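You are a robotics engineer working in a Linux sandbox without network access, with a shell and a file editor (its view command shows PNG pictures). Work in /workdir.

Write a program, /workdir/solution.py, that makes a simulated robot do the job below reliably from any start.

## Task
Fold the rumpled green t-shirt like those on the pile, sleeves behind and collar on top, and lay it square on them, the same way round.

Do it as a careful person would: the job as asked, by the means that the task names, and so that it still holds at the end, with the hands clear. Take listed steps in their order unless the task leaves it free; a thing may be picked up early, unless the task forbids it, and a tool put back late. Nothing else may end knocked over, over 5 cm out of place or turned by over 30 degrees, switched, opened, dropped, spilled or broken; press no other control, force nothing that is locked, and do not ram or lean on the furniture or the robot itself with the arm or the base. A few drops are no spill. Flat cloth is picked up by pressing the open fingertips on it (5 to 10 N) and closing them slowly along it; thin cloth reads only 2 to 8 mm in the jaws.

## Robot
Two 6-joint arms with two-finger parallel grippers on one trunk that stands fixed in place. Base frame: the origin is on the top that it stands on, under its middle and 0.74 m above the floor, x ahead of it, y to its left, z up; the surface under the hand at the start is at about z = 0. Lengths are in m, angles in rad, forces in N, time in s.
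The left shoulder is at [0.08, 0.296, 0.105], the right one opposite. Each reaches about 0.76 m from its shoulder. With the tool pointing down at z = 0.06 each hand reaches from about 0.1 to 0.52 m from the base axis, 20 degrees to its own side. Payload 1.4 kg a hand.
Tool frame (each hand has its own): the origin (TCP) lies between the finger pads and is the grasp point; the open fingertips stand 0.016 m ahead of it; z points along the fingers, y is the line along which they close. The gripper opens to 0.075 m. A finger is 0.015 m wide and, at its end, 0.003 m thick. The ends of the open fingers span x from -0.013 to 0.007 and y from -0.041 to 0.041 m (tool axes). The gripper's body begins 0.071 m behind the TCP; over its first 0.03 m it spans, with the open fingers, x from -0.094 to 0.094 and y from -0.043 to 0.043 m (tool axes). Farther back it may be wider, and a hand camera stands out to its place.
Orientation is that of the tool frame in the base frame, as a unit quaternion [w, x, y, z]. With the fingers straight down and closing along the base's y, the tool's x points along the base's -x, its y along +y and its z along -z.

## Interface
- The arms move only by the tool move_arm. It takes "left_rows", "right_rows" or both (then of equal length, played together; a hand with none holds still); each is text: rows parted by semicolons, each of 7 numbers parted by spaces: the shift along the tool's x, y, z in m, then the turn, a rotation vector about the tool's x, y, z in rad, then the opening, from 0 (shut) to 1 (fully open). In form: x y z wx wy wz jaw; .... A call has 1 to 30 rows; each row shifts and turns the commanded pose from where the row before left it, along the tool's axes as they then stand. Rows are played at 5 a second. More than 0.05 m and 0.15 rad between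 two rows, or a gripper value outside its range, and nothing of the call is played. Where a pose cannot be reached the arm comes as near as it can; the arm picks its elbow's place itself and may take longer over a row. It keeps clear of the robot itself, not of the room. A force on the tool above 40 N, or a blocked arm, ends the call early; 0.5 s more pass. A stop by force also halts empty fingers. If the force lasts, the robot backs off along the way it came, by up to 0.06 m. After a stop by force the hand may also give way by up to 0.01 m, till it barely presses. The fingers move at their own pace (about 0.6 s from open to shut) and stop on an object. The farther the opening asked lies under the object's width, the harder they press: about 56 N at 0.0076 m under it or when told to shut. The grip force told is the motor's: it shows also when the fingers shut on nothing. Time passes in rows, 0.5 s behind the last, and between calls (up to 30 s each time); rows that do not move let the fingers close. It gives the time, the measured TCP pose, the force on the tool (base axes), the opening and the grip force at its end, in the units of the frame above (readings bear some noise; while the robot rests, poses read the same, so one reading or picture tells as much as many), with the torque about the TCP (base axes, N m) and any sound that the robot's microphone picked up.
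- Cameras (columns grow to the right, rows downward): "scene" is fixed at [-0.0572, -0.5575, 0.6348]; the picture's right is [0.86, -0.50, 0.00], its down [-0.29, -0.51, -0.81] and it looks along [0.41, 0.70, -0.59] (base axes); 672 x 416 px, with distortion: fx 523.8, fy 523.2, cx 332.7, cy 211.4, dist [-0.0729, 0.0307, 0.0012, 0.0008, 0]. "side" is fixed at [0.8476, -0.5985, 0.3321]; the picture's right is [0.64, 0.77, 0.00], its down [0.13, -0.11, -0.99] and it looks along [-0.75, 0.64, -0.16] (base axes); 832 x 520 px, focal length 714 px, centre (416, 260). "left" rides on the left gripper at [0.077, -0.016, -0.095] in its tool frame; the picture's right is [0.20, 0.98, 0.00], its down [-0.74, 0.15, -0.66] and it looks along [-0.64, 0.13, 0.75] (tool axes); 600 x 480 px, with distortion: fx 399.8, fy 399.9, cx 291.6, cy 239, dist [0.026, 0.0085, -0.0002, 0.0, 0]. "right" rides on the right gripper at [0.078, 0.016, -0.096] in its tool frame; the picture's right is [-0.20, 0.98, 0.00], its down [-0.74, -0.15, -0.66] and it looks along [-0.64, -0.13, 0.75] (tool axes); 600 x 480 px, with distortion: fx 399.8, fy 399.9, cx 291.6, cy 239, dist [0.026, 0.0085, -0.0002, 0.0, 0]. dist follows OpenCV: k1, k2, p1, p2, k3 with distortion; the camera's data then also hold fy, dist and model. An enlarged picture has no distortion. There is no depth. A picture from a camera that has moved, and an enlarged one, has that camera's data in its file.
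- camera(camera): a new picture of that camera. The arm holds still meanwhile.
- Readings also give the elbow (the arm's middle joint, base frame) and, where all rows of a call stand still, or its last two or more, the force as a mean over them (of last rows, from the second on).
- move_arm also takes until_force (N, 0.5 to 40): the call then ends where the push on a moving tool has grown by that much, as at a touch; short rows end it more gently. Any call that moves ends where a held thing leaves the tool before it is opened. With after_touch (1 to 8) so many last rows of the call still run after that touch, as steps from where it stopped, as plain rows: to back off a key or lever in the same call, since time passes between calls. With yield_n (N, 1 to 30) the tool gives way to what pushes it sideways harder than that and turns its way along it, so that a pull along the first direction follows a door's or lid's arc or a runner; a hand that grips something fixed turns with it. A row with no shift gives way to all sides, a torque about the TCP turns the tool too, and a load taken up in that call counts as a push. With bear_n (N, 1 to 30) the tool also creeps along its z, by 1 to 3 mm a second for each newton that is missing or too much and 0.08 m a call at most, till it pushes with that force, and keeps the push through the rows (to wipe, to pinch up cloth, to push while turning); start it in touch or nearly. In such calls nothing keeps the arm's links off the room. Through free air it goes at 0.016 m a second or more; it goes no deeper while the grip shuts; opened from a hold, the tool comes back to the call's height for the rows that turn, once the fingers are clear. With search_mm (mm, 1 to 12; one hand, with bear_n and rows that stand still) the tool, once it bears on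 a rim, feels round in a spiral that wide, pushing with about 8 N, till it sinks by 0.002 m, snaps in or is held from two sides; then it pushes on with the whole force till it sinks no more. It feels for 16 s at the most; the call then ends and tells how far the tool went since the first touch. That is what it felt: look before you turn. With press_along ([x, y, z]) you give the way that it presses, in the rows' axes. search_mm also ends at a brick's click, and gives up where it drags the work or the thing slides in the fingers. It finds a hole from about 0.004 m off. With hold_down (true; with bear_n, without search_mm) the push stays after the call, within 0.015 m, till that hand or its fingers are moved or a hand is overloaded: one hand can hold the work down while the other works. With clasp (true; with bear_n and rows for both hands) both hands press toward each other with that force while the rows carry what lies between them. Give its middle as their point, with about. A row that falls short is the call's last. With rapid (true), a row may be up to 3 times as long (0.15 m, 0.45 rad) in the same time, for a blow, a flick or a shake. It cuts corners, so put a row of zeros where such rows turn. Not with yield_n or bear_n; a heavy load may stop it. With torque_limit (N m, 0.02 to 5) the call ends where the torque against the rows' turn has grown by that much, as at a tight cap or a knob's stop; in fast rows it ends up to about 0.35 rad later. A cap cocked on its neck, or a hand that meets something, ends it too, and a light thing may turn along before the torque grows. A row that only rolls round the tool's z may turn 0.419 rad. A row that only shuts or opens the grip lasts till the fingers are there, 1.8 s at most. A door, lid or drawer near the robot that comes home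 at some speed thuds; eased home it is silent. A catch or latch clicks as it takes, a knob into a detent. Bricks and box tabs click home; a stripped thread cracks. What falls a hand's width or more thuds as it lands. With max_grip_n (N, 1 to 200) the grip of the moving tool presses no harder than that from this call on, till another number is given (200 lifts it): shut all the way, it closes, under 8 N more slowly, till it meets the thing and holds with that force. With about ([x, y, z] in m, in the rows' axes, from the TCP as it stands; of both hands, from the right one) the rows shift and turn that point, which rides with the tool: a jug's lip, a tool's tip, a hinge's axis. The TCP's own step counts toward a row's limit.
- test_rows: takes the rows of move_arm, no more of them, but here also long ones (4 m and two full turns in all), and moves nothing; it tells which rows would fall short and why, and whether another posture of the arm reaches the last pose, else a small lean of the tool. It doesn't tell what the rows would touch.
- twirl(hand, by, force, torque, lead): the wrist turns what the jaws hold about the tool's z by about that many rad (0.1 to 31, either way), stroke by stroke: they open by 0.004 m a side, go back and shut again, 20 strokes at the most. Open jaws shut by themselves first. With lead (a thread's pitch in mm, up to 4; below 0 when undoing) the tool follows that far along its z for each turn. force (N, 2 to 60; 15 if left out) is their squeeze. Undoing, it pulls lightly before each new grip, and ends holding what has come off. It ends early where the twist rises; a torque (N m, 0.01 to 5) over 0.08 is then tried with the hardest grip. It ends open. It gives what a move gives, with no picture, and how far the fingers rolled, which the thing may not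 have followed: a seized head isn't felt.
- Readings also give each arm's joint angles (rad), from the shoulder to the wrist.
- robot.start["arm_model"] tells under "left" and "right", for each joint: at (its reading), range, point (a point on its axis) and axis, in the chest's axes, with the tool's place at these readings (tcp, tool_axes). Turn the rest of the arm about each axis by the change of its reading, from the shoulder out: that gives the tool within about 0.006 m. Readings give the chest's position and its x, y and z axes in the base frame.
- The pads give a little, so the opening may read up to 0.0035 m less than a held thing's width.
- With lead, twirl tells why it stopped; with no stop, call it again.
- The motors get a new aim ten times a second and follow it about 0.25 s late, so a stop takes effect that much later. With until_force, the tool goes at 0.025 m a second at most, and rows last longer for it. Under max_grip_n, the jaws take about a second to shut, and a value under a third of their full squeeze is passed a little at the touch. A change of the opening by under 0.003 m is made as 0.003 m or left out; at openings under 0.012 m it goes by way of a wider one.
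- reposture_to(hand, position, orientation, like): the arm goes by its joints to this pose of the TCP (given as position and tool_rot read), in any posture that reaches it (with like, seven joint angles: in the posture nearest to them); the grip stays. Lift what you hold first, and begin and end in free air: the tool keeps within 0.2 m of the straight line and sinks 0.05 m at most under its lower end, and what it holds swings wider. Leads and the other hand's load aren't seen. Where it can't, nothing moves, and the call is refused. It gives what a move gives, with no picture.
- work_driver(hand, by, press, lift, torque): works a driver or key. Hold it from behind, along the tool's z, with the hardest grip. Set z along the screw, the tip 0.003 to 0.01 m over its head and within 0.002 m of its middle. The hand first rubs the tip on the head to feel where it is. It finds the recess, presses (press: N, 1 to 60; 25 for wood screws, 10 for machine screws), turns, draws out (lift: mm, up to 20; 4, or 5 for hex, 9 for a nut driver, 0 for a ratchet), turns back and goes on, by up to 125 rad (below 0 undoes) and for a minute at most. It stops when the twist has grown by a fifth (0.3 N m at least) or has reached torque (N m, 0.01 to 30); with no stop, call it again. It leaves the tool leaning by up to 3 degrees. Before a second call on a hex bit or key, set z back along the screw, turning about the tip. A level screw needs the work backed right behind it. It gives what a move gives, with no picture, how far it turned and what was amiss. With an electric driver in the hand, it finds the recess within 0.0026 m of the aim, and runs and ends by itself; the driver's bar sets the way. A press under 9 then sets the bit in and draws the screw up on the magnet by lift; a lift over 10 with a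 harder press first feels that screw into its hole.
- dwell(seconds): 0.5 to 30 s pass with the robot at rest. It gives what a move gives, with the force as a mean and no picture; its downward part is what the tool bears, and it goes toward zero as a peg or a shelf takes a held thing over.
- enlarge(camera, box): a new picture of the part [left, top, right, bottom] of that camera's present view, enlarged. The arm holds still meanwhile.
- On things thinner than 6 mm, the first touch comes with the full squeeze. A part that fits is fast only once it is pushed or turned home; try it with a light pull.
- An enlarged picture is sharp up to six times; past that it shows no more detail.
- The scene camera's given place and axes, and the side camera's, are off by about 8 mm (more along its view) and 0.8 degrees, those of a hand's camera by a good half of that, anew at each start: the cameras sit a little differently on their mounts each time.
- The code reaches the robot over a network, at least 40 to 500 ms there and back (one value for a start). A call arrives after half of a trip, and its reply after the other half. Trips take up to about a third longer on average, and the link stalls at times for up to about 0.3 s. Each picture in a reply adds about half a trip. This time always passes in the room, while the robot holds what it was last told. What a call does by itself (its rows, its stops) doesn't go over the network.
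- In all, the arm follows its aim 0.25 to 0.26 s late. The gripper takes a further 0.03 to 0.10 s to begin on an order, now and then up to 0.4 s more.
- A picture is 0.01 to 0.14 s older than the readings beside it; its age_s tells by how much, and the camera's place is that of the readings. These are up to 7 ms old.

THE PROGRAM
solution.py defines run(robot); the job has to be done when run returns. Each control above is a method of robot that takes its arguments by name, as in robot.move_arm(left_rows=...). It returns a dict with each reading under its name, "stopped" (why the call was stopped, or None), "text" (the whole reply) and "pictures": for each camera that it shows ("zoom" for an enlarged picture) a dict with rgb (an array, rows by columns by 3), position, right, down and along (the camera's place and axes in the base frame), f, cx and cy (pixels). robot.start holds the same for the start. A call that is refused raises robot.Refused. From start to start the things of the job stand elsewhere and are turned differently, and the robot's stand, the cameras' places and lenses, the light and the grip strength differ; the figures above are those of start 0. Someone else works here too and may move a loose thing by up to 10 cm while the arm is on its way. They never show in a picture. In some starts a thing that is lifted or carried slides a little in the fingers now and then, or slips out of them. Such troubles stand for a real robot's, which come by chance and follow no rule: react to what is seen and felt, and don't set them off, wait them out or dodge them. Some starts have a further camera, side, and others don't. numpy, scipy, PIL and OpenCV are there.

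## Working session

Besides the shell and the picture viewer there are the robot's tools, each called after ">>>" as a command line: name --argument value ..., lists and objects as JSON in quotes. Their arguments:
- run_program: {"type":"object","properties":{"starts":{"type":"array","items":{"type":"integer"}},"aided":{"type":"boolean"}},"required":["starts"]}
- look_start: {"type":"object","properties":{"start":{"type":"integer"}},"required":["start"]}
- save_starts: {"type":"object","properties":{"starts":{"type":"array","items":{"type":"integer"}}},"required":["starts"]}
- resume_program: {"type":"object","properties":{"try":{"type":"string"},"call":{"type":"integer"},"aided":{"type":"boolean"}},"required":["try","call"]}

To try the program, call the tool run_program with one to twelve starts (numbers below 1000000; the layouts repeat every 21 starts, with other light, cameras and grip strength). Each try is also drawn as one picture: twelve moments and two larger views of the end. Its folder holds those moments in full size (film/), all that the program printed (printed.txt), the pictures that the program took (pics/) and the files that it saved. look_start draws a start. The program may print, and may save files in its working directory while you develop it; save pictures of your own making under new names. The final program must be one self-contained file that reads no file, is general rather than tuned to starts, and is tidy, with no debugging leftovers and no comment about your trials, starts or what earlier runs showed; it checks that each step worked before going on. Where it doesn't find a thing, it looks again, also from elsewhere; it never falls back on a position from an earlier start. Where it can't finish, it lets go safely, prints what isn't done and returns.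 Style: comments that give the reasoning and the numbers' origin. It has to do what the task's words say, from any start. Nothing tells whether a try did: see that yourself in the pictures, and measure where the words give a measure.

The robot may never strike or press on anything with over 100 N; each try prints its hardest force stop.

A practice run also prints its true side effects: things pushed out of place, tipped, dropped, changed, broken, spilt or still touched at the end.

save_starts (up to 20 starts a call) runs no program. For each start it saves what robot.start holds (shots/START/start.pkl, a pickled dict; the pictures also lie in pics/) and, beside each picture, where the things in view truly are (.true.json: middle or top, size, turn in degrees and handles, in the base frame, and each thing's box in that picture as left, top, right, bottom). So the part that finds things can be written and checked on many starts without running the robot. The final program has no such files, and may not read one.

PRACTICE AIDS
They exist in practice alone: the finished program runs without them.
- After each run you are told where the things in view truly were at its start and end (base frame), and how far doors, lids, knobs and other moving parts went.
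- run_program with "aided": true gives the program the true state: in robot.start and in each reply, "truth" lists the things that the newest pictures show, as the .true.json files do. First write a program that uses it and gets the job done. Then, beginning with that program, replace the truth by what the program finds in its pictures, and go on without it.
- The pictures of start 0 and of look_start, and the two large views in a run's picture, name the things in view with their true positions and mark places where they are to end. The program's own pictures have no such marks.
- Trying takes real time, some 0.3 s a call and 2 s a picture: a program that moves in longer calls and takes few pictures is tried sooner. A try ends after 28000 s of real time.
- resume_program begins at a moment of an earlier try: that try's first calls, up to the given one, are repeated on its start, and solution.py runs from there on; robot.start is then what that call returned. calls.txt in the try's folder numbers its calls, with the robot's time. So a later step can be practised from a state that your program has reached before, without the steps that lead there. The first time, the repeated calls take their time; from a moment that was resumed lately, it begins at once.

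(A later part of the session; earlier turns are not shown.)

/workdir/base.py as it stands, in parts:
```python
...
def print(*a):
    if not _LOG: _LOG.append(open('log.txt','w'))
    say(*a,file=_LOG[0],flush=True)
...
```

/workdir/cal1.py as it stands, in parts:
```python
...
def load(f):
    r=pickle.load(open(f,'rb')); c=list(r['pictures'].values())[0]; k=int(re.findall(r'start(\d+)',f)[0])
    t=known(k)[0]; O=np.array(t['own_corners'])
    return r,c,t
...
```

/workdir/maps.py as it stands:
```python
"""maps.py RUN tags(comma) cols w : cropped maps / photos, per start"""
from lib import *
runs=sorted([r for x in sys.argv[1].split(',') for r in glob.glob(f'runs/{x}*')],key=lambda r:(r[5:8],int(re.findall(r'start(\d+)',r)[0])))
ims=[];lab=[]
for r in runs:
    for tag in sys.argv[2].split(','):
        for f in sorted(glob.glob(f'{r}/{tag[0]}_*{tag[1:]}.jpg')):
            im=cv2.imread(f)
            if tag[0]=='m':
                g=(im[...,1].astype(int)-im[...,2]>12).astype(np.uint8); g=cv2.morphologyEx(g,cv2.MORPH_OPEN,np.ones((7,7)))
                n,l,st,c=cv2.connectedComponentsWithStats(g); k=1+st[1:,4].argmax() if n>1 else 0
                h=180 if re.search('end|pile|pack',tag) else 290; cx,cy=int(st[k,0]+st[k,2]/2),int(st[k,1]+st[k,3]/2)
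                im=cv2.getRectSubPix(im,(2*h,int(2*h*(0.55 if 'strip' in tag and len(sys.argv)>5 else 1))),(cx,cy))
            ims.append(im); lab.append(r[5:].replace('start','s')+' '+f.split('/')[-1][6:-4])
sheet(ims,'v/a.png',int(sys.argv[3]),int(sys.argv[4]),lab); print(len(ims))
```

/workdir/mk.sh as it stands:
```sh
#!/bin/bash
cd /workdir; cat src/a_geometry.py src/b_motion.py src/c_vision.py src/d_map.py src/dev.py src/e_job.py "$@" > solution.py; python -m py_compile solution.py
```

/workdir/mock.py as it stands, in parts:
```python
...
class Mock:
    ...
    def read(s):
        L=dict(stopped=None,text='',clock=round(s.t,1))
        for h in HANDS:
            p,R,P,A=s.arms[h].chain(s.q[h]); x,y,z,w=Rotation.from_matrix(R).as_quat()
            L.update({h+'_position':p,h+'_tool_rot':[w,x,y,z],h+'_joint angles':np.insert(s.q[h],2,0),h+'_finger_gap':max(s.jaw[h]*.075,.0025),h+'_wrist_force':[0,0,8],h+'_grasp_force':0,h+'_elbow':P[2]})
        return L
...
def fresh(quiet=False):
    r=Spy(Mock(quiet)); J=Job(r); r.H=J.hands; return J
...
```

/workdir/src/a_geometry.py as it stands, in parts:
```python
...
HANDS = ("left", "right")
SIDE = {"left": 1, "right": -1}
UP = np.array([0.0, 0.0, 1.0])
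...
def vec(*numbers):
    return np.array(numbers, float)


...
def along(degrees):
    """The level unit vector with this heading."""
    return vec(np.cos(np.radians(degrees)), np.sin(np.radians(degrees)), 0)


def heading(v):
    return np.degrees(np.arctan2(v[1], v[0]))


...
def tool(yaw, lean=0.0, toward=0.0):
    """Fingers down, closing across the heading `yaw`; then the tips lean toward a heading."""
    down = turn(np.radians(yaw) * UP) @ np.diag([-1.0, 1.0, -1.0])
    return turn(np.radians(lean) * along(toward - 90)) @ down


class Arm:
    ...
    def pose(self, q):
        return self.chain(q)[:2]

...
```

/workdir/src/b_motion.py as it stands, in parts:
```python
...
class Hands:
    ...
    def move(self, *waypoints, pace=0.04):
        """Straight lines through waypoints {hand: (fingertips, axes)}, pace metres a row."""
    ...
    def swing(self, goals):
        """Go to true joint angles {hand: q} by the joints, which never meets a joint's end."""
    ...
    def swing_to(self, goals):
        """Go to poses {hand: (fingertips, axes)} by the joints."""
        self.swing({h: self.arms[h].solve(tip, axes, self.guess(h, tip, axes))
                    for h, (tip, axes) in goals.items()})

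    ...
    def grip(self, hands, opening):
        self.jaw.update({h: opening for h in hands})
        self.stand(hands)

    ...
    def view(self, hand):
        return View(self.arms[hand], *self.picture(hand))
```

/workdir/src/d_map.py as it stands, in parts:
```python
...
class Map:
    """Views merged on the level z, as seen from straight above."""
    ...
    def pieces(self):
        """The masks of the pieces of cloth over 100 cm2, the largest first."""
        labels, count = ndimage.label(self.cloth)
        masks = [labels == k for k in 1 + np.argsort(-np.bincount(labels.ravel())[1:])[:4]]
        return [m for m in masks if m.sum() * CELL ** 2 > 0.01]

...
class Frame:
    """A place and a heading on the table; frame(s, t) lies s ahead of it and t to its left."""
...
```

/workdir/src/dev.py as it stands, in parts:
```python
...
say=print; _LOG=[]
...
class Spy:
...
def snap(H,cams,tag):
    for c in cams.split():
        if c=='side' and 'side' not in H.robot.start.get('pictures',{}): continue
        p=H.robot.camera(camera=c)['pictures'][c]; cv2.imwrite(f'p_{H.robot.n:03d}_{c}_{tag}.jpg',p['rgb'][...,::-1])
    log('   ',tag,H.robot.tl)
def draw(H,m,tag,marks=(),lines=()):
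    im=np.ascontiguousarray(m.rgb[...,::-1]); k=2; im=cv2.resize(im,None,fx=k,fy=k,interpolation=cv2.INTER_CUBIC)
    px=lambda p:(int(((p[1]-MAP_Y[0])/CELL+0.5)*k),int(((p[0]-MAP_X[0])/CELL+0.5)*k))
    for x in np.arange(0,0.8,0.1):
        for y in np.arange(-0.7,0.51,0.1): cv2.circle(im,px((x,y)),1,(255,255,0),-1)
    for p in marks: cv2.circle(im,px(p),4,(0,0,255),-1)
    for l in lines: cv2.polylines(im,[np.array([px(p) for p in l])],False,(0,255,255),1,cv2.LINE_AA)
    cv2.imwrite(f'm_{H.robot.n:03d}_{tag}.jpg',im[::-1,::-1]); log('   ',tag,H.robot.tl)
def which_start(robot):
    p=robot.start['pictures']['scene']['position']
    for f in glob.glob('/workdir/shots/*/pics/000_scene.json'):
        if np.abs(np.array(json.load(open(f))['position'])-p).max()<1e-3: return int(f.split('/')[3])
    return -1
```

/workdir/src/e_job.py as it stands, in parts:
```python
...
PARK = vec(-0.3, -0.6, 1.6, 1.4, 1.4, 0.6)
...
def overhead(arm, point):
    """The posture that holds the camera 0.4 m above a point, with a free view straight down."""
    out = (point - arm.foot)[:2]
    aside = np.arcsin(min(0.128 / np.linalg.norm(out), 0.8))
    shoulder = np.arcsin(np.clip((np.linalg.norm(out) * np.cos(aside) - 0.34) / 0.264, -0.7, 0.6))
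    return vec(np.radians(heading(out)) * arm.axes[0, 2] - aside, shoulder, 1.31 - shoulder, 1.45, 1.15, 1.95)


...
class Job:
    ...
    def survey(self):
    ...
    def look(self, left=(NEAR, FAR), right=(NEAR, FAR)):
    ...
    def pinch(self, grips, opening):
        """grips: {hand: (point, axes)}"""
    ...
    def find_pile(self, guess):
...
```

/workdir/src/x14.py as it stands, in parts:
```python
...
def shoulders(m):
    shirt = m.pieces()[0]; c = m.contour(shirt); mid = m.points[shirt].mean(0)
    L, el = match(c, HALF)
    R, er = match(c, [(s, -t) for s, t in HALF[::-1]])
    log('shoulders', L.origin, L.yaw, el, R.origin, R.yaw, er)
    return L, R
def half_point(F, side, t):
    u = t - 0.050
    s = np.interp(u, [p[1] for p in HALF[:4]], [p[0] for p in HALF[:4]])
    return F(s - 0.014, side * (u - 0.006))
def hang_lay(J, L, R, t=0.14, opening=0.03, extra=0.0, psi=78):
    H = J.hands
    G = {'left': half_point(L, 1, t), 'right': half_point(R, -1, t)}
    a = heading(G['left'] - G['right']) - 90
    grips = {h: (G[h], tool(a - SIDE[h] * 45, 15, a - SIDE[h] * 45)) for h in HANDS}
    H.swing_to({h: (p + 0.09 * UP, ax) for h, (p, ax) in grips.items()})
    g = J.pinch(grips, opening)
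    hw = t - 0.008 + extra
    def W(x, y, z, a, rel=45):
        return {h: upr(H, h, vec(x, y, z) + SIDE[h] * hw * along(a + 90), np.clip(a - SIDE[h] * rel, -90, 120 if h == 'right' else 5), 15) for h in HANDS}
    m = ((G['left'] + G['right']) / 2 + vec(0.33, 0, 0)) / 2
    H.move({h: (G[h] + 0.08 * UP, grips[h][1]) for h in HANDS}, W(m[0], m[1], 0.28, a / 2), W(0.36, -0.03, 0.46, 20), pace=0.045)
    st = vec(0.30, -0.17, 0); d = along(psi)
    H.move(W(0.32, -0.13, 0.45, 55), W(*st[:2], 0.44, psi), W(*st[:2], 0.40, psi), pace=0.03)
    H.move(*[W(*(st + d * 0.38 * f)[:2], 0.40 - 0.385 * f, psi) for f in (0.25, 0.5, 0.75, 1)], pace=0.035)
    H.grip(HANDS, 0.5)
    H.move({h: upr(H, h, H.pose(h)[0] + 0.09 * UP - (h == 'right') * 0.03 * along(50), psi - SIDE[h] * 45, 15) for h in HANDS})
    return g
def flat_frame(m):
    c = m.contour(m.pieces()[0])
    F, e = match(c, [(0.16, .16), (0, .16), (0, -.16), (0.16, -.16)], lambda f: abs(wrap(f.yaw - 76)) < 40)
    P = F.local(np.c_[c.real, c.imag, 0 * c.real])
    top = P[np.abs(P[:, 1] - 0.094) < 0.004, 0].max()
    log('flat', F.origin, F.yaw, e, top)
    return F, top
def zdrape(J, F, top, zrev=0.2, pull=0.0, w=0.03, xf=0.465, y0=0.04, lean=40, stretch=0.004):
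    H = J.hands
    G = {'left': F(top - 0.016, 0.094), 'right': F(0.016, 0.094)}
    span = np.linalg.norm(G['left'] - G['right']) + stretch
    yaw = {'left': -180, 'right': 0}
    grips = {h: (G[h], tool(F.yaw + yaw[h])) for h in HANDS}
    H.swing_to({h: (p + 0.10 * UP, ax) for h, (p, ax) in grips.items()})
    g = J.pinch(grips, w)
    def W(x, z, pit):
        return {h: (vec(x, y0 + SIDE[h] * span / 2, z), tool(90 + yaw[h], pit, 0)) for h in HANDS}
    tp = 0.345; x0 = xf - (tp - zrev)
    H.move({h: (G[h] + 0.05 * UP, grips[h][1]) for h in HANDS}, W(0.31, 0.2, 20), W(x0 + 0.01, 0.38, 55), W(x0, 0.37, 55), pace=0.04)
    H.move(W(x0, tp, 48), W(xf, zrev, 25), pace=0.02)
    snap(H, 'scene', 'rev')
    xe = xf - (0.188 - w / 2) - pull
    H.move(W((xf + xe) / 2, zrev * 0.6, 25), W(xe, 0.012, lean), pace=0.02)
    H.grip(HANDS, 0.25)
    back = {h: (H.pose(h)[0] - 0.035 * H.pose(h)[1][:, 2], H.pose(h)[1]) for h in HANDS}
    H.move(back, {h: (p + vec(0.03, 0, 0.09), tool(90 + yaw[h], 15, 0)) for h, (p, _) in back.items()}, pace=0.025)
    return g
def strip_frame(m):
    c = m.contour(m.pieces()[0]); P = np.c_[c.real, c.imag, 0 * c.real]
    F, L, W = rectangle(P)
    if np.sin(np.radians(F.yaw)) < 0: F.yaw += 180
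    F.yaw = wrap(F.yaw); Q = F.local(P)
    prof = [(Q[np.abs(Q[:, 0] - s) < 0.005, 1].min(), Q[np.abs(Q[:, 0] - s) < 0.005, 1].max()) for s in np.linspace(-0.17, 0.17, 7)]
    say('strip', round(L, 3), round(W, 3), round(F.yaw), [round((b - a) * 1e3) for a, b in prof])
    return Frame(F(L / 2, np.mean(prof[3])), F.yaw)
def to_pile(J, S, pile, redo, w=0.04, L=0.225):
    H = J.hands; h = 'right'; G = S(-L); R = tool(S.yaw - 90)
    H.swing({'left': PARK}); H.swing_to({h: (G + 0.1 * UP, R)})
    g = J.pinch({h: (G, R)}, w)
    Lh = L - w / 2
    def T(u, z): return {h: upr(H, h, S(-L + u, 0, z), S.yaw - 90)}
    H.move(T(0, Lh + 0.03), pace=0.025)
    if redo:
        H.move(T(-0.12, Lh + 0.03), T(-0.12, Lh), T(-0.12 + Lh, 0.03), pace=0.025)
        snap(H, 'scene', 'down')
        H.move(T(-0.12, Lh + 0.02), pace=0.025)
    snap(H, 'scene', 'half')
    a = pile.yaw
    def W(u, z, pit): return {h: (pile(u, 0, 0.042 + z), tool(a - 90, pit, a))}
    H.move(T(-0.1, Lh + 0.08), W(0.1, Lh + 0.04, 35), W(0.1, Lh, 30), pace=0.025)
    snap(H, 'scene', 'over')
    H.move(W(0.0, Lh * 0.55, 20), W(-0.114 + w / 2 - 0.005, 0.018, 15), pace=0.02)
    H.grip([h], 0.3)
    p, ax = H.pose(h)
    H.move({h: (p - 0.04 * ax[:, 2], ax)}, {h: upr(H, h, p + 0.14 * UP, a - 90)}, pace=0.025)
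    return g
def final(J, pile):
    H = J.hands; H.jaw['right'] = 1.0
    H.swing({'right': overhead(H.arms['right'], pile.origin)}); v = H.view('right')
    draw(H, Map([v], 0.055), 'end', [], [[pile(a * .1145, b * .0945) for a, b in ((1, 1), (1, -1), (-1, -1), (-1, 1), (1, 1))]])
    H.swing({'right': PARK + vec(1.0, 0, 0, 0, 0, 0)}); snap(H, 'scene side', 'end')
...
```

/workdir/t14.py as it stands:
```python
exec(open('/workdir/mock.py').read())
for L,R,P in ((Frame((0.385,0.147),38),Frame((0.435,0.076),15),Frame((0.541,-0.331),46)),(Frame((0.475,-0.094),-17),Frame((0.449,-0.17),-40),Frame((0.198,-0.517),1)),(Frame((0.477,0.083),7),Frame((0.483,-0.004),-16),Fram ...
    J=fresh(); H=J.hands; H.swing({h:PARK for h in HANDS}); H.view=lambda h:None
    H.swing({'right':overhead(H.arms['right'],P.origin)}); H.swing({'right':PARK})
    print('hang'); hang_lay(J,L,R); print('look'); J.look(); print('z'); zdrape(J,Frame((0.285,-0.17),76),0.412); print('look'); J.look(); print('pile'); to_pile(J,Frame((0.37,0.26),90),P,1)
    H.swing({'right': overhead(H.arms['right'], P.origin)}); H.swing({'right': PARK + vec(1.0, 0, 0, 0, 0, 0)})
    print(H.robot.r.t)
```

```bash
cd /workdir && for r in runs/013_* runs/014_*; do echo -n "${r:5}: "; grep -B1 -A1 "pinch miss" $r/log.txt | python3 -c "
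import sys,re
L=[l for l in sys.stdin if l.startswith('[')]
for a,b in zip(L[::2],L[1::2]):
    t=lambda l:float(re.search(r't=([\d.]+)',l)[1]); print(f'{t(b)-t(a):.1f}s',re.findall(r'g([\d./]+)',b),end='  ')
print()"; done; cat runs/014_start2/calls.txt | sed -n 44,48p; python - <<'E'
import pickle
for k in (0,1,2,3,4,9,10,19): print(k,repr(pickle.load(open(f'/workdir/shots/{k}/start.pkl','rb'))['text'][:0]),list(pickle.load(open(f'/workdir/shots/{k}/start.pkl','rb'))['pictures']))
E
```

```text
013_start0: 1.1s ['2.4/56', '0.8/56']  
013_start1: 1.1s ['2.6/55', '0.0/42']  
013_start19: 1.2s ['2.6/55', '1.8/55']  
013_start2: 5.7s ['2.4/60', '3.0/25']  
013_start3: 5.8s ['2.2/58', '2.2/16']  
013_start4: 1.2s ['1.9/60', '1.9/60']  
014_start0: 5.7s ['2.4/6', '1.9/56']  5.7s ['3.2/10', '2.4/13']  1.1s ['1.9/56']  
014_start1: 5.6s ['2.6/9', '1.9/12']  5.6s ['3.8/19', '3.4/14']  1.0s ['2.7/55']  
014_start10: 5.7s ['0.0/2', '2.4/8']  
014_start2: 5.7s ['0.0/1', '2.1/21']  
014_start3: 5.8s ['3.0/12', '2.2/15']  5.8s ['3.0/28', '3.0/6']  5.8s ['3.3/14']  
014_start4: 5.6s ['3.3/16', '4.1/18']  5.6s ['3.7/22', '2.6/19']  5.6s ['3.7/26']  
014_start5: 5.7s ['3.5/12', '2.6/7']  5.7s ['3.8/12', '1.9/58']  2.1s ['4.5/58']  
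014_start9: 5.8s ['0.0/2', '3.4/11']  
44 86.3 s move_arm
45 87.8 s move_arm
46 93.5 s move_arm
47 97.6 s move_arm
48 101.3 s move_arm
0 '' ['scene', 'right', 'left', 'side']
1 '' ['scene', 'right', 'left', 'side']
2 '' ['scene', 'right', 'left', 'side']
3 '' ['scene', 'right', 'left', 'side']
4 '' ['scene', 'right', 'left', 'side']
9 '' ['scene', 'right', 'left', 'side']
10 '' ['scene', 'right', 'left', 'side']
19 '' ['scene', 'right', 'left', 'side']
```

```bash
cd /workdir
python - <<'E'
s=open('src/x14.py').read()
s=s.replace("return F(s - 0.014, side * (u - 0.006))","return F(s - 0.022, side * (u - 0.010))")
s=s.replace("hw = t - 0.008 + extra","hw = t - 0.012 + extra")
a=s.index("def zdrape"); b=s.index("def strip_frame")
s=s[:a]+'''def zdrape(J, F, top, zrev=0.2, pull=0.018, w=0.03, S=Frame((0.355, 0.02), 78), lean=38, stretch=0.004):
    H = J.hands
    G = {'left': F(top - 0.016, 0.094), 'right': F(0.016, 0.094)}
    span = np.linalg.norm(G['left'] - G['right']) + stretch
    yaw = {'left': -180, 'right': 0}
    grips = {h: (G[h], tool(F.yaw + yaw[h])) for h in HANDS}
    H.swing_to({h: (p + 0.10 * UP, ax) for h, (p, ax) in grips.items()})
    g = J.pinch(grips, w)
    def W(t, z, pit):
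        return {h: (S(SIDE[h] * span / 2, t, z), tool(S.yaw + yaw[h], pit, S.yaw - 90)) for h in HANDS}
    tp = 0.345; t0 = -0.094 + (tp - zrev)
    H.move({h: (G[h] + 0.05 * UP, grips[h][1]) for h in HANDS}, W(t0, 0.2, 20), W(t0 - 0.01, 0.38, 50), W(t0, 0.37, 50), pace=0.04)
    te = 0.094 - w / 2 + pull
    H.move(W(t0, tp, 45), W(-0.094, zrev, 25), pace=0.02)
    H.move(W((te - 0.094) / 2, zrev * 0.6, 25), W(te, 0.012, lean), pace=0.02)
    H.grip(HANDS, 0.25)
    back = {h: (H.pose(h)[0] - 0.035 * H.pose(h)[1][:, 2], H.pose(h)[1]) for h in HANDS}
    H.move(back, {h: (p + vec(0.03, 0, 0.09), tool(S.yaw + yaw[h], 10, S.yaw - 90)) for h, (p, _) in back.items()}, pace=0.025)
    return g
'''+s[b:]
s=s.replace("return Frame(F(L / 2, np.mean(prof[3])), F.yaw)","return Frame(F(L / 2, np.mean(prof[3])), F.yaw), prof[3][1] - prof[3][0]")
a=s.index("def to_pile"); b=s.index("def final")
s=s[:a]+'''def pull_in(H, p, limit):
    out = (p - H.arms['left'].foot) * [1, 1, 0]; r = np.linalg.norm(out)
    return -out / r * max(0, r - limit)
def two_hand(J, S, width, pile, w=0.03, L=0.222, inset=0.016, mode='a'):
    H = J.hands; hw = width / 2 - inset
    G = {h: S(-L, SIDE[h] * hw) for h in HANDS}
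    skew = {'left': -10, 'right': 25}; lean = {'left': 35, 'right': 0}
    def ax(h, a, ln=None): return tool(a - 90 + skew[h], lean[h] if ln is None else ln, a - 90 + skew[h])
    grips = {h: (G[h], ax(h, S.yaw)) for h in HANDS}
    H.swing_to({'left': (G['left'] + 0.08 * UP + 0.04 * along(S.yaw + 90), grips['left'][1]), 'right': (G['right'] + 0.08 * UP, grips['right'][1])})
    g = J.pinch(grips, w)
    Lh = L - w / 2; hw += 0.002
    def W(c, z, a): return {h: (c * [1, 1, 0] + SIDE[h] * hw * along(a + 90) + z * UP, ax(h, a)) for h in HANDS}
    a = pile.yaw; goal = pile(-0.114 + w / 2); end = goal.copy()
    lf, rf = H.arms['left'].foot, H.arms['right'].foot
    for _ in range(40):
        end += pull_in(H, end + hw * along(a + 90), 0.70)
        way = end + hw * along(a + 90) - lf
        if np.cross(rf - lf, way / np.linalg.norm(way))[2] > 0.115: break
        end += 0.005 * along(a)
    begin = end + (Lh + 0.01) * along(a); begin += pull_in(H, begin + hw * along(a + 90), 0.745)
    b = heading(begin - end)
    say('residual', ((goal - end) * 1e3).round(), 'turn', round(b - a))
    H.move(W(S(-L), Lh + 0.03, S.yaw), pace=0.025)
    snap(H, 'scene', 'half')
    H.move(W((S(-L) + begin) / 2, Lh + 0.075, (S.yaw + b) / 2), W(begin, Lh + 0.065, b), pace=0.025)
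    H.move(W(begin, Lh + 0.045, b), pace=0.025)
    snap(H, 'scene side', 'over')
    H.move(W((begin + end) / 2, 0.042 + Lh * 0.56, b), W(end, 0.06, b), pace=0.02)
    snap(H, 'scene', 'laid')
    def away(hs):
        H.grip(hs, 0.25)
        H.move({h: (H.pose(h)[0] - 0.012 * along(a) + 0.04 * UP, H.pose(h)[1]) for h in hs}, {h: (H.pose(h)[0] - 0.02 * H.pose(h)[1][:, 2] + 0.08 * UP, H.pose(h)[1]) for h in hs}, pace=0.025)
    def left_off():
        p, R = H.pose('left'); H.move({'left': (p + 0.2 * along(100) + 0.08 * UP, R)}); H.swing({'left': PARK})
    def drag(p0, p1, yaw):
        R = tool(yaw); H.swing_to({'right': (p0 * [1, 1, 0] + 0.13 * UP, R)}); J.pinch({'right': (p0 * [1, 1, 0] + 0.05 * UP, R)}, w)
        H.move({'right': (p0 * [1, 1, 0] + 0.062 * UP, R)}, {'right': (p1 * [1, 1, 0] + 0.06 * UP, R)}, pace=0.012); away(['right'])
    if np.linalg.norm(goal - end) < 0.015:
        away(HANDS); left_off()
    elif mode == 'a':
        away(['left']); left_off()
        H.move({'right': W(goal, 0.06, a)['right']}, pace=0.012); away(['right'])
        final(J, pile, 'mid')
    else:
        away(HANDS); left_off(); final(J, pile, 'mid')
        drag(end + 0.01 * along(b), goal + 0.01 * along(a), a - 90)
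    return g
'''+s[b:]
a=s.index("def final")
s=s[:a]+'''def final(J, pile, tag='end'):
    H = J.hands; H.jaw['right'] = 1.0
    H.swing({'right': overhead(H.arms['right'], pile.origin + 0.04 * along(heading(pile.origin - H.arms['right'].foot)))}); v = H.view('right')
    if v: draw(H, Map([v], 0.052), tag + 'end', [], [[pile(a * .1145, b * .0945) for a, b in ((1, 1), (1, -1), (-1, -1), (-1, 1), (1, 1))]])
def run(robot):
    robot = Spy(robot); J = Job(robot); H = robot.H = J.hands; k = which_start(robot)
    views = J.survey(); m = Map(views)
    L, R = shoulders(m)
    pc = m.pieces()[1]; pile, _, _ = J.find_pile(m.points[pc].mean(0))
    H.swing({'right': PARK})
    g = hang_lay(J, L, R, extra=0.003)
    m = Map(J.look()); F, top = flat_frame(m); draw(H, m, 'flat', [F(top - 0.016, 0.094), F(0.016, 0.094)])
    say(g, robot.tl[-22:])
    g = zdrape(J, F, top)
    m = Map(J.look()); S, width = strip_frame(m); draw(H, m, 'strip', [S(-0.225)])
    say(g, robot.tl[-22:])
    save_state(J, S=S, width=width, pile=pile)
    g = two_hand(J, S, width, pile, mode='ab'[k in (17, 23, 10)])
    final(J, pile); H.swing({'right': PARK + vec(1.0, 0, 0, 0, 0, 0)}); snap(H, 'scene side', 'end'); say(g, robot.tl)
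'''
open('src/x15.py','w').write(s)
s=open('src/dev.py').read()
s+='''
def save_state(J,**kw):
    H=J.hands; kw={k:(('F',v.origin,v.yaw) if isinstance(v,Frame) else v) for k,v in kw.items()}
    pickle.dump(dict(arms={h:a.__dict__ for h,a in H.arms.items()},aimed=H.aimed,jaw=H.jaw,now={k:v for k,v in H.now.items() if k not in('pictures','truth')},kw=kw),open(f'state_{H.robot.n}.pkl','wb')); say('state',H.robot.n)
def load_state(robot,f):
    D=pickle.load(open(f,'rb')); robot=Spy(robot); robot.start=pickle.load(open('/workdir/shots/2/start.pkl','rb')); J=Job(robot); H=robot.H=J.hands
    for h in HANDS: H.arms[h].__dict__.update(D['arms'][h])
    H.aimed,H.jaw,H.now=D['aimed'],D['jaw'],D['now']
    return J,{k:(Frame(*v[1:]) if isinstance(v,tuple) and isinstance(v[0],str) else v) for k,v in D['kw'].items()}
'''
open('src/dev.py','w').write(s)
E
./mk.sh src/x15.py; cat > t15.py <<'E'
exec(open('/workdir/mock.py').read())
for i,P in enumerate((Frame((0.506,-0.296),46),Frame((0.541,-0.331),46),Frame((0.298,-0.417),1),Frame((0.248,-0.467),1),Frame((0.198,-0.517),1))):
    J=fresh(); H=J.hands; H.swing({h:PARK for h in HANDS}); H.view=lambda h:None
    if i==0: print('z'); zdrape(J,Frame((0.30,-0.17),78),0.412); print('look')
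    J.look(); print('pile',i+1); two_hand(J,Frame(Frame((0.355,0.02),78)(0.23),78),0.19,P,mode='b'); final(J,P)
E
python t15.py | grep -v "^1 "
```

```text
z
10 {'l': [480, 190, 215], 'r': [400, -186, 215]} ['w45 0.012 lcam']
11 {'l': [290, 230, 25], 'r': [211, -146, 25]} ['w45 0.019 lcam', 'self -0.004 r']
12 {'l': [290, 230, 25], 'r': [211, -146, 25]} ['self -0.004 r']
13 {'l': [306, 233, 146], 'r': [226, -142, 146]} ['s45 0.021 lelbow', 's0 0.013 lelbow', 'self -0.004 r']
look
pile 1
19 {'l': [271, 48, 29], 'r': [432, 10, 32]} ['arms 0.017 body/cam']
20 {'l': [271, 48, 17]} ['arms 0.018 body/cam']
21 {'l': [271, 48, 17]} ['arms 0.018 body/cam']
22 {'r': [432, 10, 20]} ['arms 0.017 body/cam']
23 {'r': [432, 10, 20]} ['arms 0.017 body/cam']
24 {'l': [271, 48, 17], 'r': [432, 10, 20]} ['arms 0.017 body/cam']
residual [0. 0. 0.] turn 0
25 {'l': [269, 48, 250], 'r': [428, 5, 250]} ['arms 0.017 body/cam']
26 {'l': [520, -143, 277], 'r': [632, -268, 280]} ['w0 -0.002 rfinger']
27 {'l': [520, -143, 258], 'r': [633, -268, 261]} ['w0 -0.007 rbody']
28 {'l': [372, -300, 69], 'r': [494, -423, 76]} ['w0 -0.003 rbody']
29 {'l': [372, -300, 69], 'r': [494, -423, 76]} ['w0 0.022 rw2']
pile 2
7 {'l': [271, 48, 29], 'r': [432, 10, 32]} ['arms 0.017 body/cam']
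8 {'l': [271, 48, 17]} ['arms 0.018 body/cam']
9 {'l': [271, 48, 17]} ['arms 0.018 body/cam']
10 {'r': [432, 10, 20]} ['arms 0.017 body/cam']
11 {'r': [432, 10, 20]} ['arms 0.017 body/cam']
12 {'l': [271, 48, 17], 'r': [432, 10, 20]} ['arms 0.017 body/cam']
residual [ 18. -32.   0.] turn 0
13 {'l': [269, 48, 250], 'r': [428, 5, 250]} ['arms 0.017 body/cam']
14 {'l': [537, -146, 276], 'r': [649, -271, 279]} ['w0 -0.018 rfinger']
15 {'l': [537, -146, 257], 'r': [650, -271, 260]} ['w0 -0.020 rfinger']
16 {'l': [389, -302, 68], 'r': [510, -425, 76]} ['w0 -0.014 rbody']
17 {'l': [389, -302, 68], 'r': [510, -425, 76]} ['w0 0.017 rw2']
21 {'r': [561, -351, 249]} ['w0 0.024 rbody']
30 {'r': [561, -351, 249]} ['w0 0.024 rbody']
pile 3
7 {'l': [271, 48, 29], 'r': [432, 10, 32]} ['arms 0.017 body/cam']
8 {'l': [271, 48, 17]} ['arms 0.018 body/cam']
9 {'l': [271, 48, 17]} ['arms 0.018 body/cam']
10 {'r': [432, 10, 20]} ['arms 0.017 body/cam']
11 {'r': [432, 10, 20]} ['arms 0.017 body/cam']
12 {'l': [271, 48, 17], 'r': [432, 10, 20]} ['arms 0.017 body/cam']
residual [0. 0. 0.] turn 0
13 {'l': [269, 48, 250], 'r': [428, 5, 250]} ['arms 0.017 body/cam']
18 {'l': [199, -310, 163], 'r': [199, -497, 176]} ['arms 0.027 body/upper']
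pile 4
7 {'l': [271, 48, 29], 'r': [432, 10, 32]} ['arms 0.017 body/cam']
8 {'l': [271, 48, 17]} ['arms 0.018 body/cam']
9 {'l': [271, 48, 17]} ['arms 0.018 body/cam']
10 {'r': [432, 10, 20]} ['arms 0.017 body/cam']
11 {'r': [432, 10, 20]} ['arms 0.017 body/cam']
12 {'l': [271, 48, 17], 'r': [432, 10, 20]} ['arms 0.017 body/cam']
residual [-50.  -2.   0.] turn 6
13 {'l': [269, 48, 250], 'r': [428, 5, 250]} ['arms 0.017 body/cam']
16 {'l': [189, -373, 68], 'r': [209, -548, 76]} ['arms 0.020 body/upper']
17 {'l': [189, -373, 68], 'r': [209, -548, 76]} ['arms 0.020 body/upper']
18 {'l': [188, -355, 158], 'r': [207, -545, 176]} ['arms 0.005 body/upper']
pile 5
7 {'l': [271, 48, 29], 'r': [432, 10, 32]} ['arms 0.017 body/cam']
8 {'l': [271, 48, 17]} ['arms 0.018 body/cam']
9 {'l': [271, 48, 17]} ['arms 0.018 body/cam']
10 {'r': [432, 10, 20]} ['arms 0.017 body/cam']
11 {'r': [432, 10, 20]} ['arms 0.017 body/cam']
12 {'l': [271, 48, 17], 'r': [432, 10, 20]} ['arms 0.017 body/cam']
residual [-97. -51.   0.] turn 6
13 {'l': [269, 48, 250], 'r': [428, 5, 250]} ['arms 0.017 body/cam']
16 {'l': [186, -374, 68], 'r': [205, -548, 76]} ['arms 0.017 body/upper']
17 {'l': [186, -374, 68], 'r': [205, -548, 76]} ['arms 0.017 body/upper']
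18 {'l': [185, -356, 158], 'r': [204, -546, 176]} ['arms 0.003 body/upper']
19 {'l': [150, -159, 238]} ['arms 0.029 body/upper']
```

```bash
cd /workdir && sed -i "s/S=Frame((0.355, 0.02), 78)/S=Frame((0.365, 0.03), 86)/; s/skew = {'left': -10, 'right': 25}/skew = {'left': -20, 'right': 30}/; s/H.pose(h)\[0\] - 0.012 \* along(a) + 0.04 \* UP/H.pose(h)[0] - 0.004 * along(a) + 0.04 * UP/; s/ - 0.02 \* H.pose(h)\[1\]\[:, 2\] + 0.08 \* UP/ + 0.015 * along(a) + 0.08 * UP/; s/along(100) + 0.08/along(85) + 0.08/" src/x15.py && sed -i "s/Frame((0.355,0.02),78)(0.23),78/Frame((0.365,0.03),86)(0.23),86/" t15.py && ./mk.sh src/x15.py && python t15.py | grep -v -E "^1 |w0"
```

```text
z
10 {'l': [465, 215, 214], 'r': [439, -168, 215]} ['w45 0.019 lcam']
13 {'l': [287, 230, 146], 'r': [260, -153, 146]} ['s0 0.004 lelbow', 'self 0.016 r']
look
pile 1
19 {'l': [278, 47, 29], 'r': [441, 30, 32]} ['arms 0.027 body/cam']
20 {'l': [278, 47, 17]} ['arms 0.026 body/cam']
21 {'l': [278, 47, 17]} ['arms 0.026 body/cam']
22 {'r': [441, 30, 20]} ['arms 0.027 body/cam']
23 {'r': [441, 30, 20]} ['arms 0.027 body/cam']
24 {'l': [278, 47, 17], 'r': [441, 30, 20]} ['arms 0.027 body/cam']
residual [0. 0. 0.] turn 0
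25 {'l': [276, 47, 250], 'r': [438, 25, 249]} ['arms 0.028 body/cam']
pile 2
7 {'l': [278, 47, 29], 'r': [441, 30, 32]} ['arms 0.027 body/cam']
8 {'l': [278, 47, 17]} ['arms 0.026 body/cam']
9 {'l': [278, 47, 17]} ['arms 0.026 body/cam']
10 {'r': [441, 30, 20]} ['arms 0.027 body/cam']
11 {'r': [441, 30, 20]} ['arms 0.027 body/cam']
12 {'l': [278, 47, 17], 'r': [441, 30, 20]} ['arms 0.027 body/cam']
residual [ 18. -32.   0.] turn 0
13 {'l': [276, 47, 250], 'r': [438, 25, 249]} ['arms 0.028 body/cam']
pile 3
7 {'l': [278, 47, 29], 'r': [441, 30, 32]} ['arms 0.027 body/cam']
8 {'l': [278, 47, 17]} ['arms 0.026 body/cam']
9 {'l': [278, 47, 17]} ['arms 0.026 body/cam']
10 {'r': [441, 30, 20]} ['arms 0.027 body/cam']
11 {'r': [441, 30, 20]} ['arms 0.027 body/cam']
12 {'l': [278, 47, 17], 'r': [441, 30, 20]} ['arms 0.027 body/cam']
residual [0. 0. 0.] turn 0
13 {'l': [276, 47, 250], 'r': [438, 25, 249]} ['arms 0.028 body/cam']
pile 4
7 {'l': [278, 47, 29], 'r': [441, 30, 32]} ['arms 0.027 body/cam']
8 {'l': [278, 47, 17]} ['arms 0.026 body/cam']
9 {'l': [278, 47, 17]} ['arms 0.026 body/cam']
10 {'r': [441, 30, 20]} ['arms 0.027 body/cam']
11 {'r': [441, 30, 20]} ['arms 0.027 body/cam']
12 {'l': [278, 47, 17], 'r': [441, 30, 20]} ['arms 0.027 body/cam']
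residual [-50.  -2.   0.] turn 6
13 {'l': [276, 47, 250], 'r': [438, 25, 249]} ['arms 0.028 body/cam']
16 {'l': [190, -373, 68], 'r': [209, -548, 76]} ['arms 0.019 body/upper']
17 {'l': [190, -373, 68], 'r': [209, -548, 76]} ['arms 0.019 body/upper']
18 {'l': [205, -372, 147], 'r': [223, -546, 156]} ['arms 0.012 body/upper']
pile 5
7 {'l': [278, 47, 29], 'r': [441, 30, 32]} ['arms 0.027 body/cam']
8 {'l': [278, 47, 17]} ['arms 0.026 body/cam']
9 {'l': [278, 47, 17]} ['arms 0.026 body/cam']
10 {'r': [441, 30, 20]} ['arms 0.027 body/cam']
11 {'r': [441, 30, 20]} ['arms 0.027 body/cam']
12 {'l': [278, 47, 17], 'r': [441, 30, 20]} ['arms 0.027 body/cam']
residual [-97. -51.   0.] turn 6
13 {'l': [276, 47, 250], 'r': [438, 25, 249]} ['arms 0.028 body/cam']
16 {'l': [187, -374, 68], 'r': [205, -548, 76]} ['arms 0.017 body/upper']
17 {'l': [187, -374, 68], 'r': [205, -548, 76]} ['arms 0.017 body/upper']
18 {'l': [202, -372, 147], 'r': [219, -547, 156]} ['arms 0.010 body/upper']
```

```bash
cd /workdir && ls && wc -l src/*.py && cat mk.sh
```

```text
__pycache__
base.py
cal1.py
cal2.py
cal3.py
cal4.py
cal5.py
cal6.py
e1.py
e2.py
e3.py
e4.py
e5.py
e6.py
e7.py
e8.py
ends.py
kin.py
lib.py
maps.py
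meas.py
mk.sh
mock.py
ortho.py
pics
runs
sheet.py
shots
show.py
solution.py
src
start0
t1.py
t14.py
t15.py
t2.py
v
views.py
  122 src/a_geometry.py
  129 src/b_motion.py
  174 src/c_vision.py
   81 src/d_map.py
   56 src/dev.py
   97 src/e_job.py
   46 src/x13.py
  108 src/x14.py
  132 src/x15.py
  945 total
#!/bin/bash
cd /workdir; cat src/a_geometry.py src/b_motion.py src/c_vision.py src/d_map.py src/dev.py src/e_job.py "$@" > solution.py; python -m py_compile solution.py
```

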